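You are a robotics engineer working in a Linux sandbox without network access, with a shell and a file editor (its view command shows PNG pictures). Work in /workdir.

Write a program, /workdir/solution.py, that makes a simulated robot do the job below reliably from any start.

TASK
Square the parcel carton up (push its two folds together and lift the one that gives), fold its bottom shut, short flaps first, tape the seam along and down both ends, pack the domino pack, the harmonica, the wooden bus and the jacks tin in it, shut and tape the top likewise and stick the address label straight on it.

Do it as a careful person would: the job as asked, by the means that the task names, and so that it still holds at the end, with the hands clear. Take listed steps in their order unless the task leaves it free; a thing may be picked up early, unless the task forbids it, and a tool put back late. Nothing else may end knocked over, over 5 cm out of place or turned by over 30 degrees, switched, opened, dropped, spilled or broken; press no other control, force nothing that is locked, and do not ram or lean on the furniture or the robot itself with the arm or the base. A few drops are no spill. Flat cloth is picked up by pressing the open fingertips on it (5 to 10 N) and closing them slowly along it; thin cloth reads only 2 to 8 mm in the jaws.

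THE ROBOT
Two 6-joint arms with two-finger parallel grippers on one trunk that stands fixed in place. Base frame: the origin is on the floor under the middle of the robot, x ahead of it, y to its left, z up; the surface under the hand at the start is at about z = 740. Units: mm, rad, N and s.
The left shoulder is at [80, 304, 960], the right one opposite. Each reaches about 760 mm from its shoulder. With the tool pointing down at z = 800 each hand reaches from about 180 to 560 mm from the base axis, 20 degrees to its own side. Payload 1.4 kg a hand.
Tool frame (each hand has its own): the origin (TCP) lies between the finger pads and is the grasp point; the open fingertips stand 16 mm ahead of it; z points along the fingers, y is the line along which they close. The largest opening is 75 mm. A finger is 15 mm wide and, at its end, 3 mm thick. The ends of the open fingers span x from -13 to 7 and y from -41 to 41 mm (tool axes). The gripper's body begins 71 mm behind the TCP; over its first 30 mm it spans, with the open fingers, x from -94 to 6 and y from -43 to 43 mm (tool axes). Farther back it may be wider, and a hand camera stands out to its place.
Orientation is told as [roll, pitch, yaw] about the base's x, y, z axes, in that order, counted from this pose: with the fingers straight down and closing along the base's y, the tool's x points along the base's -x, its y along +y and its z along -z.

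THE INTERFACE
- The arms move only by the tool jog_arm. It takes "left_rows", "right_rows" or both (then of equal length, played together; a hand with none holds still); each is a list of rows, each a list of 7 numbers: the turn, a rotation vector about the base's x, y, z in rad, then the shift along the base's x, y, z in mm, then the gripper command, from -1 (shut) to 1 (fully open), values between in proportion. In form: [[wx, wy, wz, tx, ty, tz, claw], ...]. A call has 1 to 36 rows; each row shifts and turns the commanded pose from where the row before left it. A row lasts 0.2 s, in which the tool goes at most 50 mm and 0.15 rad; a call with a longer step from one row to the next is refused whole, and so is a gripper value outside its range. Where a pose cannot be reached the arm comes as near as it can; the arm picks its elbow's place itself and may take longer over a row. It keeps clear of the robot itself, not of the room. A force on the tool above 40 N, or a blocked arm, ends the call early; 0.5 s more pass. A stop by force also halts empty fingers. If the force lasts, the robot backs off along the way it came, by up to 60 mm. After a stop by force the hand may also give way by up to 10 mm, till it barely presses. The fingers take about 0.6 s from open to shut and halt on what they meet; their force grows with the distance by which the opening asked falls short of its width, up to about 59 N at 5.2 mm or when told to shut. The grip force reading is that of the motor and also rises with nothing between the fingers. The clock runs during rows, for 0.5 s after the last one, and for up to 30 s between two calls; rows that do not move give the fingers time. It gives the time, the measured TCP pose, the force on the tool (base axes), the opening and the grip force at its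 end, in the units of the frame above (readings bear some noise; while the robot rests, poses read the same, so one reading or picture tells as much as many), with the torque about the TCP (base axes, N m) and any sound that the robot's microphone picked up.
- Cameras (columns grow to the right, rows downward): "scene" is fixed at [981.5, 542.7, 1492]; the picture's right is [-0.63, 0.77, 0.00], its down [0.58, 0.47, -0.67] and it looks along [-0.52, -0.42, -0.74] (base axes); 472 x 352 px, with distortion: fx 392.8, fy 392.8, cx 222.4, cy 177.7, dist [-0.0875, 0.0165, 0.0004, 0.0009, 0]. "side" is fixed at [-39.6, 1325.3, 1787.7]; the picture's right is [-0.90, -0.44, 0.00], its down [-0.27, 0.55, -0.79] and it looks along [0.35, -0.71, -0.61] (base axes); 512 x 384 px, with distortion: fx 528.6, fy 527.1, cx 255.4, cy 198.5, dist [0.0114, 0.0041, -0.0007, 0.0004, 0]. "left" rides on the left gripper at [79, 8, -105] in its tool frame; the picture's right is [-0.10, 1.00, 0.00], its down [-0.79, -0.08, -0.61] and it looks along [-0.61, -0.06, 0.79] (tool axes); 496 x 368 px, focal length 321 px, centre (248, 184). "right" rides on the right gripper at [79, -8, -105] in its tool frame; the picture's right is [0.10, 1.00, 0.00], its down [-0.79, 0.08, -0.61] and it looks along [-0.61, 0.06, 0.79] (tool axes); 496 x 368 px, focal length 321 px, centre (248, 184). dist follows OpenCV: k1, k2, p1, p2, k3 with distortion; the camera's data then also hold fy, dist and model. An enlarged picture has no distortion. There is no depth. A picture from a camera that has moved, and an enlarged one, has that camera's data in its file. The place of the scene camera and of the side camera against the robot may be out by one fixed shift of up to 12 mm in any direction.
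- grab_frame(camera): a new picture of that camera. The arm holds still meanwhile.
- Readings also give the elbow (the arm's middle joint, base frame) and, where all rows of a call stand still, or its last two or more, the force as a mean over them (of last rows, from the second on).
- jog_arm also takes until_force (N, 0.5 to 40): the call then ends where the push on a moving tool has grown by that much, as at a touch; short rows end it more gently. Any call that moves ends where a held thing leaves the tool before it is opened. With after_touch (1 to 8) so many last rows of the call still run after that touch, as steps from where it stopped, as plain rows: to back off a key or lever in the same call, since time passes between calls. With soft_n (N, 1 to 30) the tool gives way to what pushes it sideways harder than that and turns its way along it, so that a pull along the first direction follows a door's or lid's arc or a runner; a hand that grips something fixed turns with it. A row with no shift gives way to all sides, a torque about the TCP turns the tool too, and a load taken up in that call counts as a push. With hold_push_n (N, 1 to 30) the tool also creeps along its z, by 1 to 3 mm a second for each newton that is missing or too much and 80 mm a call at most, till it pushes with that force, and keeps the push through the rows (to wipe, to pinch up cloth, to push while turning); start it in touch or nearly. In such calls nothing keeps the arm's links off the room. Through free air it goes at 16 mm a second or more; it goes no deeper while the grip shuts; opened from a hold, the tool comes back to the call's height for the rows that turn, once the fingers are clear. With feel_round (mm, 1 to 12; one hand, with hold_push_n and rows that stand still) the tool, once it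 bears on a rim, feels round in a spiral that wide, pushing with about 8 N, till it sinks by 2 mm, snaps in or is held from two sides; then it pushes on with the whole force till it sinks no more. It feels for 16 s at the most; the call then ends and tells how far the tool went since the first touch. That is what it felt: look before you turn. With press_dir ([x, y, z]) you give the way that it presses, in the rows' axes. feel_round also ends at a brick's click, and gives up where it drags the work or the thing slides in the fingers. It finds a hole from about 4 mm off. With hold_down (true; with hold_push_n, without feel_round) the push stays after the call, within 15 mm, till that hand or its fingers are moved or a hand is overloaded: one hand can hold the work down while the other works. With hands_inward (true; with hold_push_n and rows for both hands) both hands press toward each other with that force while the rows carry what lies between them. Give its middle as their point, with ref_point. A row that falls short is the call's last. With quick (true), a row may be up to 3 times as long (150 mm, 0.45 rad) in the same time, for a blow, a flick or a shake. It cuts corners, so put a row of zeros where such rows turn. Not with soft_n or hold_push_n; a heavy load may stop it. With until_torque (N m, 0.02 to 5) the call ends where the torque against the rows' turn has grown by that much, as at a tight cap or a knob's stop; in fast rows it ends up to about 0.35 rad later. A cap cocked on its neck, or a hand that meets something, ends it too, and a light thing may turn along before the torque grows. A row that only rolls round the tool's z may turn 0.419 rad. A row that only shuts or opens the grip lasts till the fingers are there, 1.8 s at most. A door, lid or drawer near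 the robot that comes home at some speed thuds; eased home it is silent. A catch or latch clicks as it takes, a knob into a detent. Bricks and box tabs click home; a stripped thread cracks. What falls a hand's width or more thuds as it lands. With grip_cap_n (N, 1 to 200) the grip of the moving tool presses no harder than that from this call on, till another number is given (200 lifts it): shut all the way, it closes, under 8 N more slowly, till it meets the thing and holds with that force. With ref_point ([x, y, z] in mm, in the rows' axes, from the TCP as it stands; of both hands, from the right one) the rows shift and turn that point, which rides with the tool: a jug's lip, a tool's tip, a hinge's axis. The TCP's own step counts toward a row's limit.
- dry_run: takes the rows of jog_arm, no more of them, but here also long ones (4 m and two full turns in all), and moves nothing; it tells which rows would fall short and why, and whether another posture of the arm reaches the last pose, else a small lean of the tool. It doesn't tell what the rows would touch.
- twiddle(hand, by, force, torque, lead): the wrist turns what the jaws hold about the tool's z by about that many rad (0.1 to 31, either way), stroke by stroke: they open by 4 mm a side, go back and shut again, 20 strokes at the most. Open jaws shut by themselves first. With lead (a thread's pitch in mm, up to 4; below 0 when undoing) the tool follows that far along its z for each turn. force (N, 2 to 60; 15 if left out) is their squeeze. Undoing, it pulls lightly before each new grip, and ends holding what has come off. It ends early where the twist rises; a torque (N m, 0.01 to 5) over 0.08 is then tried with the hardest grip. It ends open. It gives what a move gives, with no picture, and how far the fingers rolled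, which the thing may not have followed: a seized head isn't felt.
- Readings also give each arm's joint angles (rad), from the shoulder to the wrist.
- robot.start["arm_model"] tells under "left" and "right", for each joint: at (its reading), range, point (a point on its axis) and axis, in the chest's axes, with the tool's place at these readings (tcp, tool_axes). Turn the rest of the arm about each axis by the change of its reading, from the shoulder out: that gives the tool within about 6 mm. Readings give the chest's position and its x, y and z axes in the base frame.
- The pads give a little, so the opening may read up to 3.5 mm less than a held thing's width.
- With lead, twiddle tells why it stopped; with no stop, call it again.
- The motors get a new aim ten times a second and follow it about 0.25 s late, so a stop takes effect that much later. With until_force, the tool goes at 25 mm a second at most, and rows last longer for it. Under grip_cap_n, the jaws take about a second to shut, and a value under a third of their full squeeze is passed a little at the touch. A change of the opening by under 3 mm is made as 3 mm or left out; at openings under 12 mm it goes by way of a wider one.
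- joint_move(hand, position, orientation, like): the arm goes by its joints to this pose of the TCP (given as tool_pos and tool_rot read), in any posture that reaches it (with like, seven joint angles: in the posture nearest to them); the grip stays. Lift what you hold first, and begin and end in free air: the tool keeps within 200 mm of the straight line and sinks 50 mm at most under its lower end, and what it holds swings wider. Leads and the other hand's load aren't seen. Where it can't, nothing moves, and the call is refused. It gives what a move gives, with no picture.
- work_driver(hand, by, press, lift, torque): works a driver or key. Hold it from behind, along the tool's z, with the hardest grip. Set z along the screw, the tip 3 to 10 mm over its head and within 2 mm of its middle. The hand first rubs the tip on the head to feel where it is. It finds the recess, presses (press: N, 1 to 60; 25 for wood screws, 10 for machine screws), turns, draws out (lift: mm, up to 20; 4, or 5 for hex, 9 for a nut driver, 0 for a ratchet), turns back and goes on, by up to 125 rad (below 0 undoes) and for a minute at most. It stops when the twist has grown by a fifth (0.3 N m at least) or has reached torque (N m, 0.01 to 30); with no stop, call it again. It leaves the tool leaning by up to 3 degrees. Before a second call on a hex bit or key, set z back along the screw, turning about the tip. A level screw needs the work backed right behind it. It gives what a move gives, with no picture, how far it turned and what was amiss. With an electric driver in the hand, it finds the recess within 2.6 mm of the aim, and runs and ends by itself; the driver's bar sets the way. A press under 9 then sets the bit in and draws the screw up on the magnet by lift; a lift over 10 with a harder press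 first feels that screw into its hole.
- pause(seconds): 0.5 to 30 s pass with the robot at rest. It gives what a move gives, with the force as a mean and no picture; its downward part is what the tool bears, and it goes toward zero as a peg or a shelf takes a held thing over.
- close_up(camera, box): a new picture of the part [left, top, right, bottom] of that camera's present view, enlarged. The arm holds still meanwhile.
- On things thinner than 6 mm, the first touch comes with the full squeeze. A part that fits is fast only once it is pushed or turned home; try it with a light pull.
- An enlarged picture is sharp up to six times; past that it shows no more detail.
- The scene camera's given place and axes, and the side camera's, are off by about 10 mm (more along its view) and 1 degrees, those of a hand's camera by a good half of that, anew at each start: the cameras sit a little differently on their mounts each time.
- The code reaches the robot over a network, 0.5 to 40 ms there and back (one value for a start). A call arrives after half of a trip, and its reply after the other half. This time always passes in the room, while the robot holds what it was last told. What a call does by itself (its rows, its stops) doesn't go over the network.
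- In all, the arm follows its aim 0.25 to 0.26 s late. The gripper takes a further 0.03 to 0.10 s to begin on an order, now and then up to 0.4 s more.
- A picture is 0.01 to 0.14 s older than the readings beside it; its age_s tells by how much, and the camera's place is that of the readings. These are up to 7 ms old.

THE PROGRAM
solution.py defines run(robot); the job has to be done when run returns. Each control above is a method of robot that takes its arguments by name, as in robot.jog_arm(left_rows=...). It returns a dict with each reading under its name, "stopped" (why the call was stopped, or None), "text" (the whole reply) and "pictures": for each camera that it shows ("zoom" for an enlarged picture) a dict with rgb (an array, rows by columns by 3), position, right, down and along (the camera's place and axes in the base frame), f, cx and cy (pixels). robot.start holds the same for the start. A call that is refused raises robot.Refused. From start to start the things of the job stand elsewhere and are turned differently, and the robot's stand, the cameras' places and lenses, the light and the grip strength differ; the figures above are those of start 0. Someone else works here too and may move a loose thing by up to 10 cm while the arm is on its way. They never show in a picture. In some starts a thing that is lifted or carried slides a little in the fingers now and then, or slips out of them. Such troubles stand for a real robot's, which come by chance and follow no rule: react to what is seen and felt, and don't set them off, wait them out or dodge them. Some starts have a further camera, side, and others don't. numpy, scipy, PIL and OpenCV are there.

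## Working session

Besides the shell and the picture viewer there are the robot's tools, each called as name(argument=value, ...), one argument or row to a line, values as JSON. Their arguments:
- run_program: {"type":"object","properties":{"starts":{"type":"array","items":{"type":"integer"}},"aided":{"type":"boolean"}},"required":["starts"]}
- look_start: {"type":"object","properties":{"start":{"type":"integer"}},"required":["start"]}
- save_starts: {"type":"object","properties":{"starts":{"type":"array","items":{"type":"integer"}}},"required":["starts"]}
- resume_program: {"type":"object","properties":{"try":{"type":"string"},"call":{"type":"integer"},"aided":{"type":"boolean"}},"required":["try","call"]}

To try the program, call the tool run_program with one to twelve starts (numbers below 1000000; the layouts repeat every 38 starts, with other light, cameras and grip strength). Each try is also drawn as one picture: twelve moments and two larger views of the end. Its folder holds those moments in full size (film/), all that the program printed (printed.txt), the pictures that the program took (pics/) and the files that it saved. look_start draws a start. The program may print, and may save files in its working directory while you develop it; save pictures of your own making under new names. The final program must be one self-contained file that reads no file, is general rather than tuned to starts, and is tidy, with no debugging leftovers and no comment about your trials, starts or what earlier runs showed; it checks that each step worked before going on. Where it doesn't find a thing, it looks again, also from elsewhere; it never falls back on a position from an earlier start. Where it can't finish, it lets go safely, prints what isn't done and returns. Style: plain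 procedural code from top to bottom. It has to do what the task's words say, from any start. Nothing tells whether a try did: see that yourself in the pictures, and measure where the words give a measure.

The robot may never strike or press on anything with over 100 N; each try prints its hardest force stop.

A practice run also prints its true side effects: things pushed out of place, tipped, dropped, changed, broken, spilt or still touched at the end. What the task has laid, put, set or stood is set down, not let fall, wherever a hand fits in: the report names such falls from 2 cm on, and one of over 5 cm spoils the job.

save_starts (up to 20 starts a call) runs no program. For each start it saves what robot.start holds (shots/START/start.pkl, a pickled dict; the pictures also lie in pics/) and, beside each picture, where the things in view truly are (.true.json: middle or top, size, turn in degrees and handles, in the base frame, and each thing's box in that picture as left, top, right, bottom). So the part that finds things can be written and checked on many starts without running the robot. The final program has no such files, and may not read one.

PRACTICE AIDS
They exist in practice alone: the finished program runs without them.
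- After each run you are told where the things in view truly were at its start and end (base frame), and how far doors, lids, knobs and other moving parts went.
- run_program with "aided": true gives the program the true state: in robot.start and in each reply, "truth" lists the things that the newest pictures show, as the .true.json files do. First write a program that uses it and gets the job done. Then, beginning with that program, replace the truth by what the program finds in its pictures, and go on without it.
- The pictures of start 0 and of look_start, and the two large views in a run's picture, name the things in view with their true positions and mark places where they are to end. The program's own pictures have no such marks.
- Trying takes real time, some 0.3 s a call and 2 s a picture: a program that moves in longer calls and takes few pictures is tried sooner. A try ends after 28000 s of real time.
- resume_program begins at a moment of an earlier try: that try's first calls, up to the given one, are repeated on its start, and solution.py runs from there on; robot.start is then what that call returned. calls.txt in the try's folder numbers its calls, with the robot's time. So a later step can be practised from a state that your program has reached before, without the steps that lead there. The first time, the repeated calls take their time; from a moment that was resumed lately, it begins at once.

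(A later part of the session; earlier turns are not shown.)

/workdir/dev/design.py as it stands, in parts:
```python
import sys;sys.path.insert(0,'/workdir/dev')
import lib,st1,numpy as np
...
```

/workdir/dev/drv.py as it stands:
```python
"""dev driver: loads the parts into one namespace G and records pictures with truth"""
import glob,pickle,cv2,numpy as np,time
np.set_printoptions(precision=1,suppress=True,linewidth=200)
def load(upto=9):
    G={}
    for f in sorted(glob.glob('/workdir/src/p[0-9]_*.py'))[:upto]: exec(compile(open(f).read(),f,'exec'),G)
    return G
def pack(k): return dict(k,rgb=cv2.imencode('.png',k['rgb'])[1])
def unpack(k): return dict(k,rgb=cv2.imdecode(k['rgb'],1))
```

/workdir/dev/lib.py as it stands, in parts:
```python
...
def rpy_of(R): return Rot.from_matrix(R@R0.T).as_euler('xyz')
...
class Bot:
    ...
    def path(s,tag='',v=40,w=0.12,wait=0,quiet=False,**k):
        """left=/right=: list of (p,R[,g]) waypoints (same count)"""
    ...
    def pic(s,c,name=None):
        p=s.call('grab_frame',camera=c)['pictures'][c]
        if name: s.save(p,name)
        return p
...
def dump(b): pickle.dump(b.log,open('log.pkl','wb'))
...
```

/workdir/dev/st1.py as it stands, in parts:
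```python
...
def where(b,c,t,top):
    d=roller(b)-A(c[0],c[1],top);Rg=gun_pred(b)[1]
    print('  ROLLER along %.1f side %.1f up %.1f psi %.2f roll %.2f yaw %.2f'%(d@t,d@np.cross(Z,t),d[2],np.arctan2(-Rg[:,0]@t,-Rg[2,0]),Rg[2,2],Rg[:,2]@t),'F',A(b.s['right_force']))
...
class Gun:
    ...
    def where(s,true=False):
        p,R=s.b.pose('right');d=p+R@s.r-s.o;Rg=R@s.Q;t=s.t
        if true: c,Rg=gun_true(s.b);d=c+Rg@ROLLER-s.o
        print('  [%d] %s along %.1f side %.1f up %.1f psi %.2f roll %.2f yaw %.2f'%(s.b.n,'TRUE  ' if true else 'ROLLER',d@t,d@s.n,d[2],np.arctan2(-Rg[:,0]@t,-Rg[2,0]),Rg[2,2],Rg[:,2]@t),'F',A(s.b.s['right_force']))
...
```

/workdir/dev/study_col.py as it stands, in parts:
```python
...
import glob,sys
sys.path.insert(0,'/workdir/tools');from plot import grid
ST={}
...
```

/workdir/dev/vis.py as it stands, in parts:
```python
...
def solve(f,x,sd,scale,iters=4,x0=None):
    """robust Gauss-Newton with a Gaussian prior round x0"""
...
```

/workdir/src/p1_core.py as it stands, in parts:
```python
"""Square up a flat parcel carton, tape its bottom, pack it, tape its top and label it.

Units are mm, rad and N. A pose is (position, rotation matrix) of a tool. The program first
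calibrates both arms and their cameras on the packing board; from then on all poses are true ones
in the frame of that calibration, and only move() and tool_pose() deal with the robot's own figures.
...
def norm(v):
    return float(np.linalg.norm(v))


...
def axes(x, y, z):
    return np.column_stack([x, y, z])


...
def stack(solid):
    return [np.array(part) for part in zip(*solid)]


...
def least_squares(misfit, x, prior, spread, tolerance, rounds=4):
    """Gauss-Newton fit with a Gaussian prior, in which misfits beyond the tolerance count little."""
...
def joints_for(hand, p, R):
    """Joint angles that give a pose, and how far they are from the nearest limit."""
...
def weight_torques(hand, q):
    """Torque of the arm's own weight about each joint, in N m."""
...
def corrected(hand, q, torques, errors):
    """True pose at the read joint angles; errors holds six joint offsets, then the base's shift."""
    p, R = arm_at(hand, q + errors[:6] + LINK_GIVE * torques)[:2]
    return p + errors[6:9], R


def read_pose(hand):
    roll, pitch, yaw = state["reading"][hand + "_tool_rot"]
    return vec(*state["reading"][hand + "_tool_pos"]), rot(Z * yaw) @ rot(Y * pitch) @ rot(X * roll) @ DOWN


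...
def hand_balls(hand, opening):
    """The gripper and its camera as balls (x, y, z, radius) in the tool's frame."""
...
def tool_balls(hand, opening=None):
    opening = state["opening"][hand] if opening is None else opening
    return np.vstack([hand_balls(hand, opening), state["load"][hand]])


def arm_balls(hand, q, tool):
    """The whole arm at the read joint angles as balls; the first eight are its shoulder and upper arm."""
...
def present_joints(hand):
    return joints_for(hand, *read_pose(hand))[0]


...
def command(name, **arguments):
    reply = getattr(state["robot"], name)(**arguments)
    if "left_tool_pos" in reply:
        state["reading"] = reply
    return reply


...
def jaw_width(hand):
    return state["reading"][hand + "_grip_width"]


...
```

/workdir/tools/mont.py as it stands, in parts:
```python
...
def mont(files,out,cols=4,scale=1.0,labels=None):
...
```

View /workdir/v/a.png

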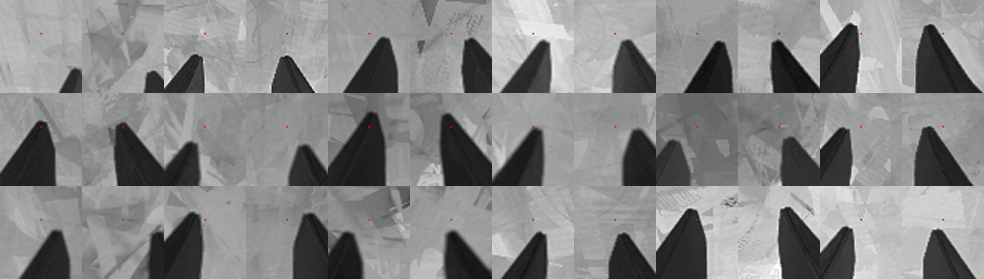

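```bash
cd /workdir && cat > src/p2_camera.py <<'E'


# ---------------------------------------------------------------- pictures

def place_camera(view, errors):
    """The view with its camera's true place and axes; errors[9:] is the shift and turn of its mount."""
    p, R = corrected(view["hand"], view["joints"], view["torques"], errors)
    offset, turned = view["mount"]
    return dict(view, tool=(p, R), eye=p + R @ (offset + errors[9:12]), axes=R @ rot(errors[12:15]) @ turned)


def project(view, points):
    """Pixel places and depths of points."""
    seen = (points - view["eye"]) @ view["axes"]
    return view["centre"] + view["focal"] * seen[..., :2] / np.maximum(seen[..., 2:], 1), seen[..., 2]


def sample(image, pixels, outside=0):
    flat = pixels.astype(np.float32).reshape(-1, pixels.shape[-2], 2)
    values = cv2.remap(image, flat, None, cv2.INTER_LINEAR, borderValue=(outside,) * 3)
    return values.reshape(pixels.shape[:-1] + image.shape[2:])


def unhidden(view):
    """1 where the picture shows the room, 0 where the robot is in the way."""
    free = np.ones(view["rgb"].shape[:2], np.uint8)
    p, R = view["tool"]
    own = view["own"][view["own"][:, 2] > -100]
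    balls = np.vstack([np.column_stack([p + own[:, :3] @ R.T, own[:, 3] + 2.5]), view["other"] + vec(0, 0, 0, 14)])
    for pixel, depth, radius in zip(*project(view, balls[:, :3]), balls[:, 3]):
        if depth > radius + 5:
            slant = 1 + (norm(pixel - view["centre"]) / view["focal"]) ** 2 / 2
            cv2.circle(free, tuple(map(int, pixel)), int(view["focal"] * slant * radius / depth) + 2, 0, -1)
    return cv2.morphologyEx(free, cv2.MORPH_OPEN, np.ones((15, 15))).astype(np.float32)


def make_view(hand, picture):
    p, R = read_pose(hand)
    q, other = joints_for(hand, p, R)[0], OTHER[hand]
    turned = axes(picture["right"], picture["down"], picture["along"])
    view = dict(hand=hand, joints=q, torques=weight_torques(hand, q), rgb=picture["rgb"].astype(np.float32),
                focal=picture["f"], centre=vec(picture["cx"], picture["cy"]) - 0.5,
                mount=(R.T @ (picture["position"] - p), R.T @ turned), own=hand_balls(hand, jaw_width(hand)),
                other=arm_balls(other, present_joints(other), tool_balls(other)))
    view = place_camera(view, state["errors"][hand])
    return dict(view, free=unhidden(view))


def snapshot(hand):
    return make_view(hand, command("grab_frame", camera=hand)["pictures"][hand])


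def ground_grid(x_range, y_range, z, cell):
    xs, ys = np.meshgrid(np.arange(*x_range, cell), np.arange(*y_range, cell), indexing="ij")
    return np.stack([xs, ys, np.full(xs.shape, z)], -1).astype(float)


def evidence(views, images, points):
    """Sum over the views of their images at the points, and how many views see each point."""
    total, count = 0, 0
    for view, image in zip(views, images):
        pixels, depth = project(view, points)
        seen = sample(view["free"], pixels) * (depth > 30)
        total, count = total + seen * sample(image, pixels), count + seen
    return total, count


def first_hits(view, pixels, boxes):
    """For each pixel the number of the stacked box that it shows, -1 for none."""
    middles, Rs, halves = boxes
    rays = np.column_stack([(pixels - view["centre"]) / view["focal"], np.ones(len(pixels))]) @ view["axes"].T
    start, way = (view["eye"] - middles)[:, None] @ Rs, rays[None] @ Rs + 1e-12
    one, two = (-halves[:, None] - start) / way, (halves[:, None] - start) / way
    enter, leave = np.minimum(one, two).max(2), np.maximum(one, two).min(2)
    enter = np.where((enter < leave) & (enter > 0), enter, np.inf)
    return np.where(np.isinf(enter.min(0)), -1, enter.argmin(0))


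def edge_marks(solid, spacing):
    """Marks along all edges of a solid: box number, place in that box's half sizes, and the edge's axis."""
    marks = []
    for number, (_, _, half) in enumerate(solid):
        for axis in range(3):
            count = int(2 * half[axis] / spacing + 0.4)
            for along in (np.arange(count) + 0.5) / max(count, 1) * 2 - 1:
                marks += [(number, *np.roll([along, a, b], axis), axis) for a in (-1, 1) for b in (-1, 1)]
    marks = np.array(marks)
    return marks[:, 0].astype(int), marks[:, 1:4], marks[:, 4].astype(int)


def mark_points(boxes, numbers, places):
    middles, Rs, halves = boxes
    return middles[numbers] + (Rs[numbers] @ (places * halves[numbers])[..., None])[..., 0]


def outline(view, solid, others, marks):
    """The marks on a solid's outline: box numbers, places, pixels, outward normals and the box of `others` behind."""
    numbers, places, axis = marks
    boxes = stack(solid + others)
    points = mark_points(boxes, numbers, places)
    pixels, depth = project(view, points)
    along = project(view, points + boxes[1][numbers, :, axis])[0] - pixels
    normals = along[:, ::-1] * vec(1, -1) / (np.linalg.norm(along, axis=1)[:, None] + 1e-9)
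    keep = (depth > 30) & (sample(view["free"], pixels) > 0.9)
    numbers, places, pixels, normals = numbers[keep], places[keep], pixels[keep], normals[keep]
    one, two = (first_hits(view, pixels + s * 0.3 * normals, boxes) for s in (-1, 1))
    swap = two == numbers
    inner, outer = np.where(swap, two, one), np.where(swap, one, two)
    keep = (inner == numbers) & ((outer < 0) | (outer >= len(solid)))
    normals = np.where(swap[:, None], -normals, normals)
    return [part[keep] for part in (numbers, places, pixels, normals, np.maximum(outer - len(solid), -1))]


def find_edges(view, signal, pixels, normals, reach):
    """Along each normal, where the signal drops from above to below zero: the pixel, and whether there is one."""
    if not len(pixels):
        return pixels, np.zeros(0, bool)
    steps = np.arange(-reach - 4, reach + 4.1, 0.5)
    line = pixels[:, None] + steps[None, :, None] * normals[:, None]
    sideways = (normals[:, ::-1] * vec(1, -1))[:, None]
    profile = sum(sample(signal, line + k * sideways) for k in (-1.5, 0, 1.5)) / 3
    sums, at, rows = np.cumsum(profile, 1), np.arange(8, len(steps) - 8), np.arange(len(pixels))
    contrast = np.minimum(sums[:, at - 1] - sums[:, at - 7], sums[:, at] - sums[:, at + 6]) / 6
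    drop = profile[:, at - 2] - profile[:, at + 2]
    free = sample(view["free"], line)
    usable = (contrast > 0.1) & (free[:, at - 6] > 0.9) & (free[:, at + 6] > 0.9)
    worth = np.where(usable, drop * (1 - 0.4 * np.abs(steps[at]) / reach), 0)
    best = np.clip(worth.argmax(1), 1, len(at) - 2)
    before, peak, after = (drop[rows, best + k] for k in (-1, 0, 1))
    fine = np.clip(0.25 * (before - after) / np.minimum(before - 2 * peak + after, -1e-6), -0.5, 0.5)
    return pixels + (steps[at][best] + fine)[:, None] * normals, worth[rows, best] > 0.2


def warmth(view):
    """About 1 on card and -1 on the green board."""
    red, green = view["rgb"][..., 0], view["rgb"][..., 1]
    return 8 * (red - green) / (red + green + 20)
E
cat > src/p3_calib.py <<'E'


# ---------------------------------------------------------------- calibration

BOARD_TOP, BOARD_HALF = 749, vec(180, 460, 4.5)
CARD = 3.5
LONG, SHORT = 220, 150                  # the carton's inner sizes
LONG_WALL, SHORT_WALL, FLAP = 91, 82, 76
SURVEY = ((0.42, 0.14, 1.93, 0.72, 1.45, -1.83), (-0.29, 0.37, 1.57, 1.34, 1.2, -1.6),
          (0.67, -0.15, 2.16, 0.6, 1.63, -0.78), (0.7, 0.15, 2.03, 1.06, 2.45, -0.62),
          (-0.35, 0.1, 1.6, 1.35, 1.57, 0.0), (0.49, 0.33, 1.66, 1.3, 2.05, 0.78),
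          (-0.1, 0.0, 2.37, 0.72, 0.46, 1.35), (-0.77, -0.07, 2.53, 0.88, 0.35, 1.65),
          (0.48, -0.94, 2.29, 1.18, 1.55, 1.72), (0.1, -0.1, 1.6, 1.4, 1.57, 0.3))
ERROR_SPREAD = vec(0.004, 0.004, 0.004, 0.045, 0.02, 0.05, 9, 9, 9, 6, 6, 6, 0.008, 0.008, 0.008)
FINGERTIPS = vec([6, -39, 16], [6, 39, 16])


def board_solid(x, y, yaw):
    return [(vec(x, y, BOARD_TOP - BOARD_HALF[2]), rot(Z * yaw), BOARD_HALF)]


def flat_solid(x, y, yaw):
    """The carton as it lies folded flat: four walls in two layers, each with its two flaps."""
    Q, solid = rot(Z * yaw), []
    for side, z, slope, length, wall in ((75, 2, 0, LONG, LONG_WALL), (-110, 4.3, -0.035, SHORT, SHORT_WALL),
                                         (-75, 11, 0, LONG, LONG_WALL), (110, 8.3, -0.035, SHORT, SHORT_WALL)):
        middle, R = vec(x, y, BOARD_TOP) + Q @ vec(0, side, z), Q @ rot(X * slope)
        solid.append((middle, R, vec(wall, length, CARD) / 2))
        solid += [(middle + Q @ X * s * (wall + FLAP) / 2, R, vec(FLAP, length - 6, CARD) / 2) for s in (-1, 1)]
    return solid


def fingertip_pixels(views):
    """The open fingers' tips: the upper ends of the two wedges that stay dark in all pictures."""
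    steady = np.percentile([view["rgb"].max(2) for view in views], 70, axis=0).astype(np.float32)
    p, R = views[0]["tool"]
    tips = []
    for u, v in project(views[0], p + FINGERTIPS @ R.T)[0].astype(int):
        patch = cv2.resize(steady[v - 50:v + 70, u - 60:u + 60], None, fx=4, fy=4)
        dark = patch < (np.percentile(patch[320:], 8) + np.median(patch[:160])) / 2
        _, labels, stats, _ = cv2.connectedComponentsWithStats(dark.astype(np.uint8))
        rows, columns = np.nonzero(labels == 1 + stats[1:, cv2.CC_STAT_AREA].argmax())
        tips.append((vec(columns[rows < rows.min() + 10].mean(), rows.min() - 0.5) + 0.5) / 4 - 0.5 + (u - 60, v - 50))
    return np.array(tips)


def fingertip_misfit(view, tips):
    p, R = view["tool"]
    return 4 * (project(view, p + FINGERTIPS @ R.T)[0] - tips).ravel()


def best_rectangle(image, grid, half, rim, yaws):
    """Place and yaw of the rectangle that has the most of the image inside it and the least round it."""
    cell = grid[0, 1, 1] - grid[0, 0, 1]
    span = int((norm(half) + rim) / cell)
    offsets = np.stack(np.mgrid[-span:span + 1, -span:span + 1], -1) * cell
    results = []
    for yaw in yaws:
        beyond = (np.abs(offsets @ rot(Z * yaw)[:2, :2]) - half).max(-1)
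        fit = cv2.filter2D(image, -1, np.sign(-beyond) * (beyond < rim), borderType=cv2.BORDER_CONSTANT)
        results.append((fit.max(), *grid.reshape(-1, 3)[fit.argmax(), :2], yaw))
    return vec(*max(results)[1:])


def rough_layout(views):
    """Board and flat carton, to a few centimetres, from a map of what is green."""
    grid = ground_grid((60, 860), (-760, 760), BOARD_TOP, 6)
    total, count = evidence(views, [np.clip(-3 * warmth(view) - 0.6, -1, 1) for view in views], grid)
    green = total / (count + 0.5)
    board = best_rectangle(green + 0.5 * count / (count + 0.5), grid, BOARD_HALF[:2], 50, np.arange(-0.12, 0.13, 0.03))
    on_board = (np.abs((grid[..., :2] - board[:2]) @ rot(Z * board[2])[:2, :2]) < BOARD_HALF[:2] - 15).all(-1)
    return board, best_rectangle(-green * on_board, grid, vec(121, 185), 35, np.arange(-0.8, 0.81, 0.05))


def calibrate(views):
    """Fit the errors of both arms and cameras, the board and the flat carton to the edges in the views."""
    tips, start = {}, []
    for hand in HANDS:
        own = [view for view in views if view["hand"] == hand]
        tips[hand] = fingertip_pixels(own)
        start.append(least_squares(lambda e: fingertip_misfit(place_camera(own[0], e), tips[hand]),
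                                   np.zeros(15), 0, ERROR_SPREAD, 1e3))

    def placed(x):
        return [place_camera(view, x[:15] if view["hand"] == "left" else x[15:30]) for view in views]

    views = [dict(view, free=unhidden(view), warmth=warmth(view)) for view in placed(np.concatenate(start))]
    x = prior = np.concatenate([*start, *rough_layout(views)])
    spread = np.concatenate([ERROR_SPREAD, ERROR_SPREAD, (100, 100, 0.2) * 2])
    marks = edge_marks(flat_solid(0, 0, 0) + board_solid(0, 0, 0), 12)

    def misfit(x):
        boxes, cameras = stack(flat_solid(*x[33:]) + board_solid(*x[30:33])), placed(x)
        edges = [((project(view, mark_points(boxes, numbers, places))[0] - pixels) * normals).sum(1)
                 for view, (numbers, places, pixels, normals) in zip(cameras, found)]
        own = {view["hand"]: view for view in cameras}
        return np.concatenate([fingertip_misfit(own[hand], tips[hand]) for hand in HANDS] + edges)

    for reach in (45, 35, 25, 15, 8, 5):
        flat, board, found = flat_solid(*x[33:]), board_solid(*x[30:33]), []
        for view in placed(x):
            card = outline(view, flat, board, [part[marks[0] < 12] for part in marks])
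            rim = outline(view, board, flat, [part[marks[0] == 12] * k for part, k in zip(marks, (0, 1, 1))])
            card, rim = [part[card[4] == 0] for part in card], [part[rim[4] < 0] for part in rim]
            numbers, places, pixels, normals = map(np.concatenate, zip(card, (rim[0] + 12, rim[1], rim[2], -rim[3])))
            pixels, good = find_edges(view, view["warmth"], pixels, normals, reach)
            found.append((numbers[good], places[good], pixels[good], normals[good]))
        x = least_squares(misfit, x, prior, spread, reach / 5, 3)
    left = np.abs(misfit(x))
    state["errors"] = {"left": x[:15], "right": x[15:30]}
    return placed(x), x[30:33], x[33:], left
E
cat >> dev/drv.py <<'E'
def survey(G,f,n=99):
    """views of a run-084 style recording"""
    V=pickle.load(open(f,'rb'));S=G['state'];H=G['HANDS'];T={};views=[]
    S.update(errors={h:np.zeros(15) for h in H},opening={h:75 for h in H},load={h:np.zeros((0,4)) for h in H})
    from lib import rpy_of
    for i in range(0,min(len(V),n),2):
        S['reading']={h+k:val for h,_,(p,R),_,_ in V[i:i+2] for k,val in(('_tool_pos',p),('_tool_rot',rpy_of(R)),('_grip_width',74.9))}
        for h,k,_,_,t in V[i:i+2]:
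            views.append(G['make_view'](h,unpack(k)));T.update({a['name']:a for a in t or []})
    return views,T
E
cat > dev/t_cal.py <<'E'
import sys;sys.path.insert(0,'/workdir/dev');sys.path.insert(0,'/workdir/tools')
from drv import *;from mont import mont
G=load(3);globals().update(G);out={}
for f in sorted(glob.glob('/workdir/runs/084_*/survey.pkl')):
    s=int(f.split('start')[1].split('/')[0])
    if len(sys.argv)>1 and str(s) not in sys.argv[1:]: continue
    V,T=survey(G,f);t=time.time();V,B,F,r=calibrate(V);t=time.time()-t
    b=T['packing board'];c=T['parcel carton'];yaw=np.radians(c['yaw']+90);cc=vec(*c['centre'])-rot(Z*yaw)@Y*75
    E=state['errors'];d=B[:2]-b['centre'][:2]
    print(s,'%.0fs n%d e%.2f %.2f'%(t,len(r),np.median(r),np.percentile(r,90)),'board',d,'%.1f'%(np.degrees(B[2])-b['yaw']-90),'carton',F[:2]-cc[:2]-d,'%.1f'%np.degrees(F[2]-yaw),*[str(np.r_[np.degrees(E[h][:6]),E[h][6:12],np.degrees(E[h][12:])].round(1).tolist()).replace(',','') for h in HANDS])
    out[s]=(dict(E),B,F,T)
if len(out)>5: pickle.dump(out,open('/workdir/dev/cal84.pkl','wb'))
E
timeout 500 python dev/t_cal.py
```

```text
0 2s n1241 e0.71 2.38 board [-15.  172.3] -0.1 carton [   3.  -169.2] -0.5 [0.2 -0.1 0.1 2.4 0.4 1.3 0.9 2.6 1.3 12.7 -7.9 -2.1 0.2 -0.0 0.1] [0.2 0.0 0.1 1.3 -1.0 -0.8 -0.6 -2.8 5.0 3.5 2.0 3.6 0.2 0.3 -0.2]
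1 2s n1380 e0.70 1.83 board [-10.2  -3.7] -0.4 carton [0.7 0.7] -0.6 [0.0 0.1 0.1 3.7 -1.2 -1.7 8.5 -0.2 -0.3 1.2 -4.7 -0.3 -0.3 0.2 0.0] [0.1 0.0 0.0 -0.7 0.9 -2.5 -8.3 0.4 6.2 2.5 -3.0 0.3 -0.0 -0.3 0.1]
14 2s n1176 e0.52 1.95 board [  0.4 214.1] 0.1 carton [  -2.1 -210.2] -0.0 [0.2 0.0 0.0 -2.5 1.1 0.4 -8.8 0.7 6.4 10.7 -3.3 -10.6 -0.7 -0.4 0.3] [0.1 0.0 0.1 0.7 -1.5 -4.2 9.0 -1.0 4.6 -1.8 4.6 -0.3 0.4 -0.3 -0.2]
15 2s n969 e0.54 2.34 board [ -7.6 212.3] 0.2 carton [   0.7 -210.5] 0.0 [-0.0 0.0 0.1 3.3 0.2 2.8 10.8 0.2 1.3 2.6 1.1 -5.3 -0.1 -0.3 -0.3] [0.1 -0.0 0.0 -1.6 0.8 0.9 -10.7 -0.2 3.9 -4.4 1.0 16.0 0.6 0.0 0.1]
19 2s n909 e0.56 2.56 board [-13.1 332.9] -0.5 carton [   5.1 -330.8] -0.4 [-0.1 -0.0 -0.0 -1.3 -1.8 2.5 -6.9 12.8 7.2 0.2 0.7 -6.6 0.2 -0.1 -0.3] [-0.1 0.1 -0.0 2.1 -2.8 3.0 6.9 -12.2 2.4 -4.9 -3.0 8.8 -0.2 0.2 0.2]
24 2s n1255 e0.63 2.12 board [4.7 3.8] -0.2 carton [ 0.9 -1. ] -0.2 [0.0 -0.1 -0.0 0.5 1.4 -2.5 7.0 -1.5 2.8 -4.5 1.3 14.7 0.1 -0.1 0.2] [0.1 -0.0 0.1 -4.1 0.8 5.1 -7.1 1.3 8.5 1.3 5.2 -3.5 -0.1 0.5 0.1]
33 2s n1107 e0.59 2.13 board [  5.7 237.6] 0.4 carton [  -2.8 -237.9] -0.3 [0.0 -0.1 -0.0 -1.2 -0.2 -1.3 1.3 -0.8 4.2 0.1 -4.4 4.6 0.5 0.3 -0.2] [0.1 0.0 0.1 -2.1 0.5 -1.6 -1.4 1.6 4.6 -10.1 1.1 9.6 0.3 -0.0 0.3]
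35 2s n698 e0.47 1.80 board [ -4.8 312.6] -1.0 carton [   6.2 -315.5] -0.6 [-0.0 -0.0 -0.0 -0.5 -1.4 -2.5 6.2 2.3 4.1 -3.6 2.4 11.7 -0.0 -0.1 -0.1] [0.0 -0.1 -0.0 -1.6 2.7 -0.3 -6.4 -1.3 8.3 1.3 -2.8 5.2 0.3 -0.2 -0.1]
36 2s n869 e0.51 1.58 board [ -7.1 342.7] 0.2 carton [  -4.4 -337.2] -0.3 [-0.0 0.0 0.1 3.0 -0.6 0.6 7.1 3.7 -0.3 -2.6 -0.6 1.1 -0.5 -0.4 -0.1] [0.0 -0.0 -0.0 -0.2 -1.1 1.2 -7.0 -3.3 4.4 -1.6 2.9 5.3 0.1 0.6 -0.1]
37 2s n996 e0.57 1.87 board [  0.8 194. ] 0.2 carton [  -2.  -196.1] -0.9 [0.1 0.0 0.0 -0.2 -0.5 4.5 6.4 2.0 4.9 -7.5 -1.6 5.9 0.1 -0.2 0.1] [0.1 -0.1 0.0 -2.6 0.6 1.4 -6.6 -2.1 5.0 9.6 -4.4 -9.0 0.7 0.3 0.0]
7 2s n1099 e0.61 1.97 board [ -6.3 181. ] 0.3 carton [   3.4 -175.7] 0.1 [-0.0 -0.2 -0.0 -0.2 1.7 -1.2 -2.9 -1.3 2.7 -0.2 2.0 -3.4 -0.1 0.1 0.1] [-0.0 -0.0 0.1 0.2 -0.5 2.1 3.0 1.5 2.4 -1.9 0.5 8.2 0.4 0.2 0.4]
9 2s n935 e0.52 1.76 board [  1.4 293.6] 0.0 carton [  -4.  -289.3] -0.5 [0.1 0.0 0.0 -2.5 -0.6 -0.1 -7.9 5.1 6.2 -2.4 -6.7 -9.7 0.2 0.1 0.0] [0.0 0.1 0.0 1.6 -0.4 1.5 7.8 -4.3 4.5 -0.8 -4.6 -0.2 0.4 0.3 0.1]
```

```bash
cd /workdir && cat > /tmp/t.py <<'E'
import sys;sys.path.insert(0,'/workdir/dev');sys.path.insert(0,'/workdir/tools')
from drv import *;from mont import mont
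G=load(3);globals().update(G);I=[]
for s in(14,19,36):
    V,T=survey(G,f'/workdir/runs/084_start{s}/survey.pkl')
    grid=ground_grid((60, 860), (-760, 760), BOARD_TOP, 6)
    total,count=evidence(V,[np.clip(-3*warmth(view)-0.6,-1,1) for view in V],grid)
    g=total/(count+.5);I.append(cv2.cvtColor((g*127+128).astype('u1')[::-1,::-1],cv2.COLOR_GRAY2BGR));print(rough_layout(V))
for v in V[4:10]: I.append(cv2.resize((v['rgb']*(.5+.5*v['free'][...,None])+(1-v['free'][...,None])*[0,0,90]).astype('u1')[:,:,::-1],(254,188)))
mont(I,'/workdir/v/a.png',3,1.3,['']*len(I))
E
python /tmp/t.py
```

```text
(array([378. , 230. ,  -0.1]), array([354.,  44.,  -0.]))
(array([414. , 386. ,   0.1]), array([438., -94.,  -0.]))
(array([378. , 362. ,   0.1]), array([414., -52.,   0.]))
```

View /workdir/v/a.png

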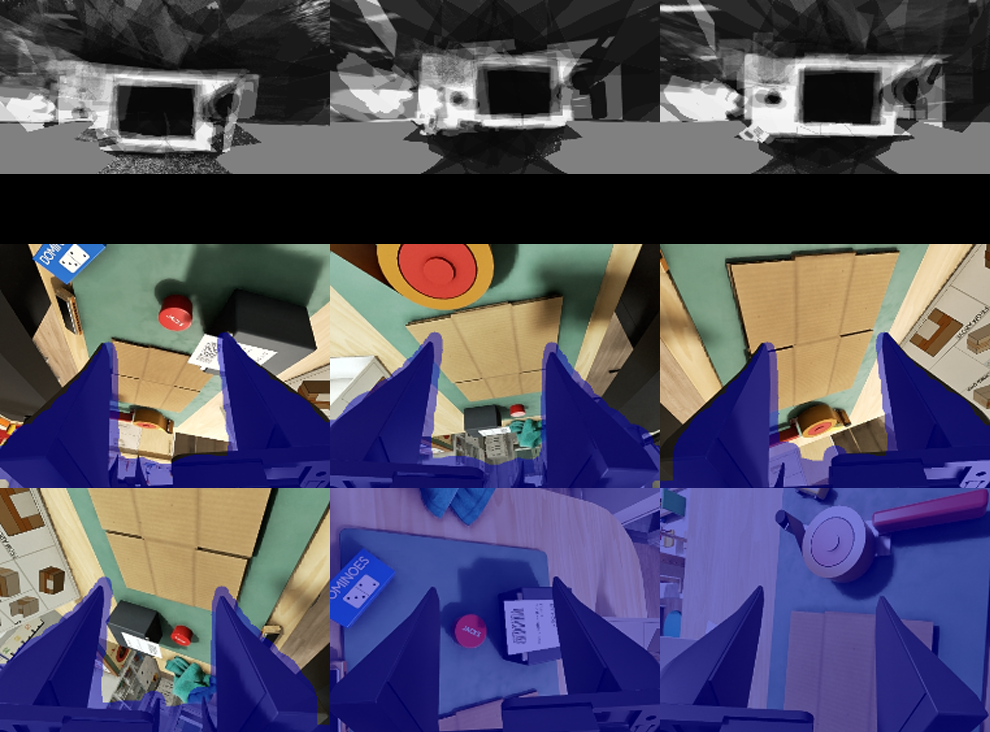

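```bash
cd /workdir && python - <<'E'
import re
s=open('src/p2_camera.py').read()
a=s.index('def unhidden');b=s.index('def make_view')
s=s[:a]+'''def rays_through(view, pixels):
    ones = np.ones(pixels.shape[:-1] + (1,))
    return np.concatenate([(pixels - view["centre"]) / view["focal"], ones], -1) @ view["axes"].T


def unhidden(view):
    """1 where the picture shows the room, 0 where the robot is in the way."""
    p, R = view["tool"]
    own = view["own"][view["own"][:, 2] > -100]
    balls = np.vstack([np.column_stack([p + own[:, :3] @ R.T, own[:, 3] + 3]), view["other"] + vec(0, 0, 0, 14)])
    height, width = view["rgb"].shape[:2]
    rays = rays_through(view, np.dstack(np.meshgrid(np.arange(1.5, width, 4), np.arange(1.5, height, 4))))
    rays /= np.linalg.norm(rays, axis=2, keepdims=True)
    offsets = balls[:, :3] - view["eye"]
    free = (rays @ offsets.T < np.sqrt(np.abs((offsets ** 2).sum(1) - balls[:, 3] ** 2))).all(2)
    return cv2.resize(cv2.morphologyEx(free.astype(np.float32), cv2.MORPH_OPEN, np.ones((5, 5))), (width, height))


'''+s[b:]
s=s.replace('''    rays = np.column_stack([(pixels - view["centre"]) / view["focal"], np.ones(len(pixels))]) @ view["axes"].T
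    start, way = (view["eye"] - middles)[:, None] @ Rs, rays[None] @ Rs + 1e-12
''','''    start, way = (view["eye"] - middles)[:, None] @ Rs, rays_through(view, pixels)[None] @ Rs + 1e-12
''')
open('src/p2_camera.py','w').write(s)
s=open('src/p3_calib.py').read()
s=s.replace('[np.clip(-3 * warmth(view) - 0.6, -1, 1) for view in views]','[np.clip(3.3 - 3 * np.abs(warmth(view) + 1.3), -1, 1) for view in views]')
open('src/p3_calib.py','w').write(s)
E
timeout 500 python dev/t_cal.py
```

```text
0 2s n2916 e0.79 2.72 board [-11.9   1.8] -0.2 carton [0.3 1.4] -0.6 [0.3 -0.0 0.2 2.3 0.5 1.5 1.8 3.1 2.8 15.1 -7.6 -0.2 0.3 -0.4 0.2] [0.3 0.2 0.3 0.9 -0.9 -0.3 -1.5 -3.1 9.1 6.3 -0.7 5.4 -0.3 0.0 -0.2]
1 2s n2465 e0.82 2.16 board [-11.8  -3. ] -0.1 carton [1.1 1. ] -0.5 [0.3 0.4 0.3 3.3 -1.0 -1.0 9.8 0.8 3.1 2.1 -4.4 -0.8 0.1 -0.0 0.1] [0.3 0.0 0.2 -1.0 0.9 -2.7 -9.6 -0.6 7.0 2.5 -3.0 0.5 -0.1 -0.3 0.3]
14 2s n2235 e0.61 2.28 board [-3.3  2.2] 0.1 carton [1.3 0.9] 0.1 [0.2 0.1 0.1 -2.6 1.1 0.5 -9.2 -0.9 6.3 11.4 -3.6 -11.5 -0.7 -0.4 0.3] [0.1 -0.0 0.2 0.5 -1.5 -4.2 9.2 0.7 3.6 -1.4 3.9 -3.6 0.3 -0.2 -0.4]
15 2s n2438 e0.75 2.42 board [-8.6 -0.9] -0.4 carton [0.9 1.2] -0.6 [0.3 0.1 0.1 3.5 0.2 2.8 11.6 1.2 0.6 3.9 1.2 -6.1 -0.2 -0.6 -0.3] [0.4 -0.0 -0.0 -1.5 1.2 1.9 -11.5 -1.1 6.1 -0.6 -0.3 13.5 0.1 -0.3 0.0]
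19 2s n2487 e0.81 2.27 board [-8.8  0.8] -0.2 carton [ 1.2 -1.4] -0.4 [-0.3 -0.1 -0.1 -1.2 -1.8 2.8 -8.0 6.7 5.3 2.7 1.2 -7.0 0.3 -0.3 -0.3] [-0.3 0.2 0.2 2.0 -2.5 2.7 8.0 -6.7 3.8 -3.0 -2.7 6.1 -0.4 0.1 0.2]
24 2s n2570 e0.75 2.20 board [5.  3.5] -0.0 carton [ 0.9 -0.1] 0.1 [0.3 -0.1 -0.1 0.6 1.5 -2.1 8.3 -0.2 2.3 -4.2 1.5 14.4 0.3 -0.2 0.1] [0.3 -0.0 0.1 -4.2 0.8 5.4 -8.4 0.1 9.3 3.6 4.5 -0.1 -0.2 0.3 0.1]
33 2s n2908 e0.68 2.28 board [ 4.8 -0.5] 0.2 carton [ 0.1 -0.2] -0.5 [0.2 -0.0 0.2 -1.5 -0.1 -1.1 2.5 -1.1 6.2 2.9 -3.8 5.8 0.6 -0.0 -0.1] [0.2 0.1 0.2 -2.6 0.8 -1.1 -2.7 1.2 7.8 -5.5 -1.9 10.7 -0.1 -0.4 0.3]
35 2s n2247 e0.86 2.56 board [-1.9 -5.8] -0.5 carton [ 1.5 -0.8] -0.2 [0.4 -0.1 0.2 -0.1 -1.2 -1.7 6.1 -0.5 5.5 -2.8 1.1 10.0 -0.4 0.1 -0.0] [0.4 -0.1 0.1 -1.7 2.8 -0.5 -6.1 0.9 5.0 4.1 -3.6 1.7 0.2 -0.3 -0.2]
36 2s n2377 e0.68 1.84 board [-12.4   1.3] -0.1 carton [0.8 1.4] -0.4 [-0.1 0.0 0.2 3.0 -0.5 0.8 7.4 0.1 1.2 -2.5 -0.8 1.6 -0.5 -0.5 0.0] [-0.0 -0.1 0.0 -0.2 -1.0 1.1 -7.3 -0.2 2.4 0.8 1.7 3.1 -0.1 0.5 -0.1]
37 2s n2019 e0.65 2.10 board [-2.  -1.6] 0.2 carton [ 1.  -0.5] -0.8 [0.2 0.1 0.1 -0.3 -0.5 4.6 6.1 2.5 5.9 -7.0 -1.7 6.1 0.1 -0.2 -0.0] [0.3 -0.0 0.2 -2.9 0.7 1.6 -6.3 -2.4 5.3 10.1 -6.2 -9.4 0.4 0.2 -0.1]
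7 2s n2560 e0.78 2.12 board [-2.2  4.7] -0.1 carton [-1.2  0.1] -0.5 [0.3 -0.1 0.1 -0.5 1.7 -1.2 -2.5 -0.2 4.0 -0.1 2.7 -2.4 -0.0 0.1 0.1] [0.3 -0.1 0.2 0.1 -0.3 3.1 2.6 0.1 4.6 -1.0 -1.2 7.1 -0.2 0.2 0.4]
9 2s n2671 e0.70 2.52 board [-2.5  1.6] -0.0 carton [ 0.8 -1.3] -0.4 [0.1 0.1 0.3 -2.8 -0.6 -0.0 -8.0 1.3 8.6 0.6 -5.6 -7.2 0.3 -0.2 -0.0] [0.1 0.0 0.2 1.2 -0.2 1.6 7.9 -1.3 5.5 2.2 -5.2 -0.8 0.1 0.2 0.1]
```

```bash
cd /workdir && cat > dev/t_cal2.py <<'E'
import sys;sys.path.insert(0,'/workdir/dev');sys.path.insert(0,'/workdir/tools')
from drv import *;from mont import mont
import collections
G=load(3);globals().update(G);D=collections.defaultdict(list);PV=collections.defaultdict(list)
for f in sorted(glob.glob('/workdir/runs/084_*/survey.pkl')):
    V,T=survey(G,f);V,B,F,r=calibrate(V);flat,board=flat_solid(*F),board_solid(*B)
    for i,v in enumerate(V):
        for sol,oth,sg,off in((flat,board,1,0),(board,flat,-1,12)):
            n,pl,px,nr,beh=outline(v,sol,oth,edge_marks(sol,12));q,g=find_edges(v,v['warmth'],px,nr*sg,6);g&=beh==(0 if sg>0 else -1)
            P=mark_points(stack(sol),n,pl);dep=project(v,P)[1];e=((q-px)*nr).sum(1)
            for a,b,c,d in zip(n[g],pl[g],e[g],dep[g]):
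                if d<600: D[a+off,tuple(np.where(np.abs(b)>.999,b,0).astype(int).tolist())].append(c);PV[i].append(abs(c))
    if '14' in f:
        I=[]
        for i in(2,3,7,12):
            v=V[i];im=cv2.resize(v['rgb'].astype('u1')[:,:,::-1],None,fx=3,fy=3,interpolation=cv2.INTER_CUBIC)
            for sol,oth in((flat,board),(board,flat)):
                for u in outline(v,sol,oth,edge_marks(sol,12))[2]: cv2.circle(im,tuple(int(round(a*3+1)) for a in u),1,(255,0,255),-1)
            I.append(im[:400,300:1300])
        mont(I[:3],'/workdir/v/a.png',1,1,['']*3)
print(' | '.join(f'{k[0]}{list(k[1])} n{len(v)} {np.median(v):.1f}±{np.median(np.abs(v-np.median(v))):.1f}'.replace(', ','') for k,v in sorted(D.items()) if len(v)>150))
print([round(float(np.median(PV[i])),1) for i in sorted(PV)])
E
timeout 500 python dev/t_cal2.py
```

```text
0[01-1] n479 0.4±0.6 | 1[-10-1] n1420 -0.3±0.6 | 1[-101] n562 0.6±0.8 | 1[01-1] n340 -1.1±0.7 | 2[01-1] n406 0.3±0.6 | 2[101] n479 0.4±0.6 | 3[0-1-1] n335 0.7±0.5 | 4[0-1-1] n278 -0.1±0.5 | 5[0-1-1] n225 0.0±0.5 | 6[0-11] n488 1.0±1.0 | 7[-10-1] n992 0.8±0.6 | 7[-101] n900 1.2±0.5 | 7[0-11] n390 1.4±1.0 | 8[0-11] n363 0.3±0.9 | 8[101] n2190 0.6±0.6 | 9[011] n435 1.6±0.7 | 10[011] n362 1.9±0.9 | 11[011] n319 1.5±0.8 | 11[101] n1069 0.7±0.6 | 12[-10-1] n2618 -0.3±0.4 | 12[-101] n2435 -0.2±0.5 | 12[0-11] n956 0.0±0.6 | 12[01-1] n189 0.1±0.4 | 12[011] n1220 0.0±0.6 | 12[101] n4904 -0.6±0.6
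[0.7, 0.8, 0.7, 0.8, 0.8, 0.8, 0.7, 0.9, 0.6, 0.6, 0.5, 0.5, 0.8, 0.7, 0.7, 0.8, 0.6, 0.6, 1.3, 1.4, 0.6, 0.7]
```

View /workdir/v/a.png

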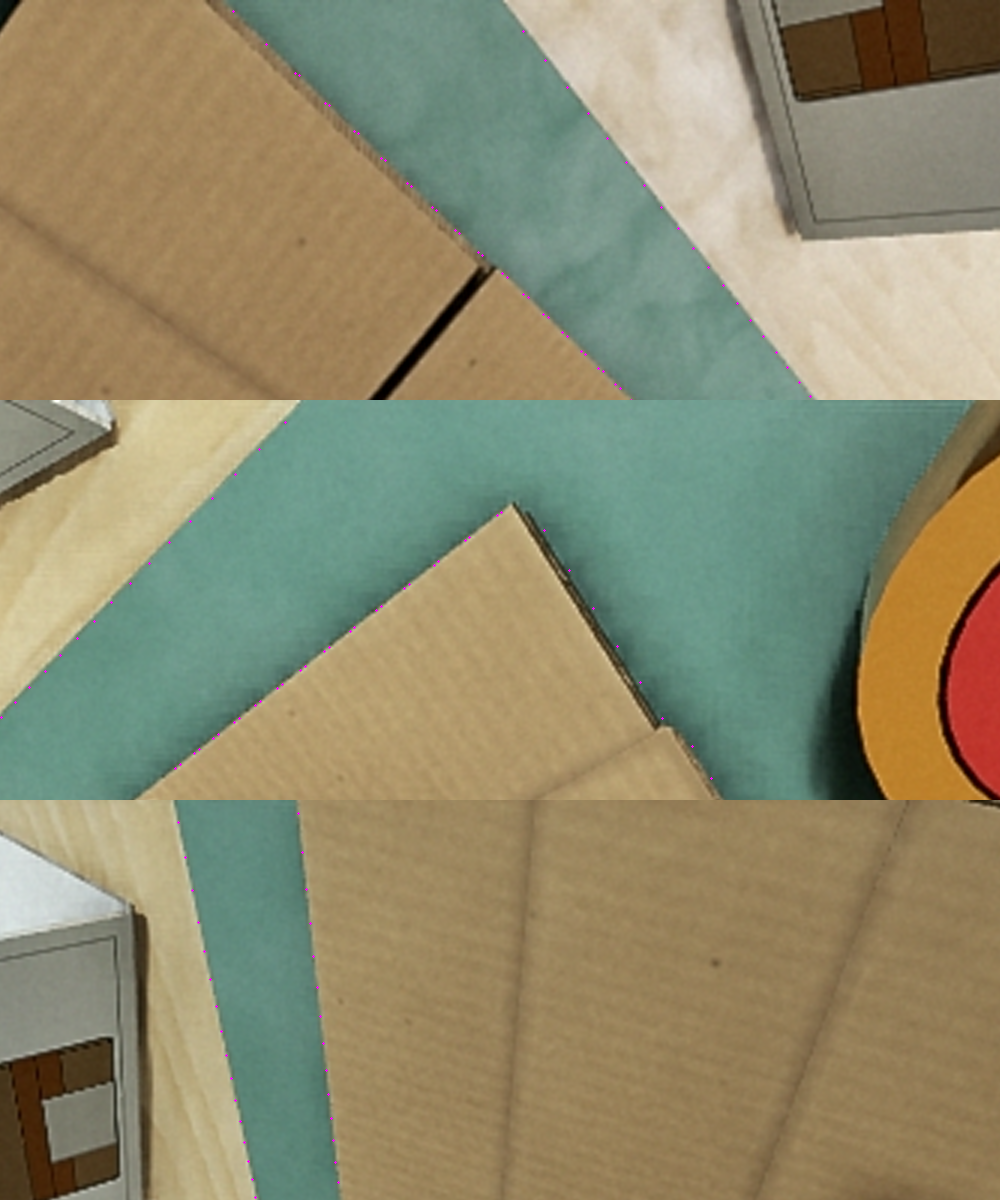

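```bash
cd /workdir && cat > dev/t_cal3.py <<'E'
import sys;sys.path.insert(0,'/workdir/dev')
from drv import *
G=load(3);globals().update(G);np.set_printoptions(precision=2)
N='zup zlow slopeup slopelow xflap yL yR inset bx by edge f2 f3 f4 f5 f6 s2 s3 s4 s5 s6 m1 m2 m3 m4 m5 m6'.split()
SD=vec(3,3,.03,.03,2,3,3,2,1,1,.5,*np.radians([.05,.05,.5,.5,.5]),*np.radians([.2]*11))
def flat(x,y,yaw,s):
    Q,S=rot(Z*yaw),[]
    for side,z,slope,length,wall in((75,2+s[1],0,220,91),(-110,4.3+s[1],-.035+s[3],150,82),(-75,11+s[0],0,220,91),(110,8.3+s[0],-.035+s[2],150,82)):
        e=s[5] if side>0 else s[6];m,R=vec(x,y,749)+Q@vec(0,side+np.sign(side)*e/2,z),Q@rot(X*slope)
        S.append((m,R,vec(wall,length+e,3.5)/2));S+=[(m+Q@X*k*(wall+76+s[4])/2,R,vec(76+s[4],length+e-6+2*s[7],3.5)/2) for k in(-1,1)]
    return S
DS=[]
for f in sorted(glob.glob('/workdir/runs/084_*/survey.pkl')):
    V,T=survey(G,f);V,B,F,r=calibrate(V);fl,bo=flat_solid(*F),board_solid(*B);found=[]
    for i,v in enumerate(V):
        o=[];v['mv']=np.sign(v['joints']-V[i-2]['joints'])*(i>1)
        for sol,oth,sg,off in((fl,bo,1,0),(bo,fl,-1,12)):
            n,pl,px,nr,beh=outline(v,sol,oth,edge_marks(sol,16));q,g=find_edges(v,v['warmth'],px,nr*sg,6);g&=beh==(0 if sg>0 else -1)
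            o.append((n[g]+off,pl[g],q[g],nr[g]*sg))
        found.append([np.concatenate(a) for a in zip(*o)])
        for k in('rgb','free','warmth'): v.pop(k)
    DS.append([V,found,np.r_[state['errors']['left'],state['errors']['right'],B,F]])
def mis(V,found,x,s):
    b=board_solid(*x[30:33])[0];bx=stack(flat(*x[33:],s)+[(b[0],b[1],b[2]+[s[8],s[9],0])]);R=[]
    for v,(n,pl,px,nr) in zip(V,found):
        e=(x[:15] if v['hand']=='left' else x[15:30]).copy();e[1:6]+=s[11:16]*v['torques'][1:]+s[16:21]*np.tanh(v['torques'][1:]/.02);e[:6]+=s[21:]*v['mv']
        R.append(((project(place_camera(v,e),mark_points(bx,n,pl))[0]-px)*nr).sum(1)+s[10])
    return np.concatenate(R)
sp=np.r_[ERROR_SPREAD[:9],.3,.3,.3,.005,.002,.002];sp=np.r_[sp,sp,(100,100,.2)*2];s=np.zeros(len(N))
for it in range(3):
    H=np.eye(len(N));g=s/SD;keep=[];al=[]
    for D in DS:
        V,found,x=D[:3]
        if len(D)==3: D.append(np.r_[np.zeros(9),x[9:15],np.zeros(9),x[24:]])
        r=mis(V,found,x,s);al.append(r);w=1/(1+r**2)/9
        A=np.column_stack([(mis(V,found,x+1e-3*e,s)-r)*1e3 for e in np.diag(sp)]);B=np.column_stack([(mis(V,found,x,s+1e-3*e)-r)*1e3 for e in np.diag(SD)])
        Haa=A.T@(A*w[:,None])+np.eye(36);Hab=A.T@(B*w[:,None]);ga=A.T@(w*r)+(x-D[3])/sp;K=np.linalg.solve(Haa,np.c_[Hab,ga])
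        H+=B.T@(B*w[:,None])-Hab.T@K[:,:-1];g=g+B.T@(w*r)-Hab.T@K[:,-1];keep.append(K)
    d=-np.linalg.solve(H,g);s=s+d*SD
    for D,K in zip(DS,keep): D[2]=D[2]-(K[:,-1]+K[:,:-1]@d)*sp
    al=np.abs(np.concatenate(al));print(np.median(al),np.percentile(al,80))
e=np.sqrt(np.diag(np.linalg.inv(H)))*SD;k=np.r_[np.ones(11),np.full(16,57.3)]
print(' '.join(f'{n}={a:.3f}±{b:.2f}' for n,a,b in zip(N,s*k,e*k)))
E=np.array([D[2][:30].reshape(2,15) for D in DS]);k=np.r_[[57.3]*6,[1]*6,[57.3]*3];print((E*k).mean(0),(E*k).std(0),sep='\n')
E
timeout 500 python dev/t_cal3.py
```

```text
0.7405647902739767 1.6054525970512645
0.5008008322136001 1.0707346925100767
0.46038336618609454 0.9649577029811196
zup=-0.383±0.32 zlow=1.821±0.34 slopeup=-0.003±0.00 slopelow=0.019±0.01 xflap=0.312±0.18 yL=1.926±0.86 yR=2.272±0.92 inset=-0.558±0.16 bx=-0.282±0.23 by=2.515±0.42 edge=0.557±0.09 f2=-0.008±0.01 f3=-0.109±0.03 f4=0.095±0.07 f5=-0.417±0.08 f6=-0.024±0.50 s2=0.353±0.03 s3=0.105±0.12 s4=0.033±0.02 s5=0.027±0.01 s6=-0.140±0.05 m1=-0.113±0.01 m2=-0.067±0.01 m3=-0.012±0.02 m4=-0.030±0.02 m5=-0.001±0.01 m6=0.037±0.02
[[ 0.  -0.  -0.   0.7 -0.1  0.4  2.1  2.3  2.4  1.8 -1.6  0.2 -0.  -0.2  0. ]
 [ 0.  -0.   0.  -0.5  0.   0.6 -2.1 -2.3  4.   1.5 -1.2  2.8  0.  -0.   0. ]]
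[[0.2 0.1 0.1 2.1 1.  2.  7.1 2.  2.  6.  3.2 7.4 0.4 0.2 0.2]
 [0.2 0.1 0.1 1.8 1.4 2.5 7.1 2.  2.  4.  3.2 6.  0.2 0.3 0.2]]
```

```bash
cd /workdir && sed -i 's/V,T=survey(G,f);V,B,F,r=calibrate(V);fl/V,T=survey(G,f);V=V[:18]+V[20:];V,B,F,r=calibrate(V);fl/; s/\*np.radians(\[.2\]\*11))/*np.radians([.001]*5+[.2]*6))/; s/^SD=vec(3,3,.03,.03,2,3,3,2,1,1,.5/SD=vec(1,1,.001,.001,.5,2,2,.5,.01,.01,.5/' dev/t_cal3.py && timeout 500 python dev/t_cal3.py
```

```text
0.6635515067636804 1.4542221262770116
0.496879649207453 1.0734874895875934
0.47274679832403516 1.0083414999305613
zup=0.199±0.31 zlow=2.125±0.30 slopeup=0.000±0.00 slopelow=0.000±0.00 xflap=-0.366±0.16 yL=0.590±0.84 yR=0.513±0.88 inset=-0.485±0.16 bx=-0.003±0.01 by=0.002±0.01 edge=0.737±0.08 f2=-0.008±0.01 f3=0.027±0.02 f4=-0.101±0.05 f5=-0.160±0.08 f6=-0.068±0.49 s2=-0.000±0.00 s3=0.000±0.00 s4=0.000±0.00 s5=-0.000±0.00 s6=-0.000±0.00 m1=-0.102±0.01 m2=-0.073±0.02 m3=-0.047±0.01 m4=-0.086±0.01 m5=-0.038±0.02 m6=0.084±0.02
[[ 0.1 -0.   0.   0.3 -0.1  0.4  2.   0.6  3.2  1.3 -1.8  0.1 -0.  -0.2 -0. ]
 [ 0.1 -0.   0.  -0.7 -0.   0.6 -2.  -0.6  4.5  1.  -1.1  2.6  0.   0.   0. ]]
[[0.2 0.1 0.1 2.1 1.  2.  7.1 2.  2.  6.  3.2 7.4 0.4 0.2 0.2]
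 [0.2 0.1 0.1 1.8 1.4 2.5 7.1 2.  2.2 4.1 3.1 5.7 0.2 0.3 0.2]]
```

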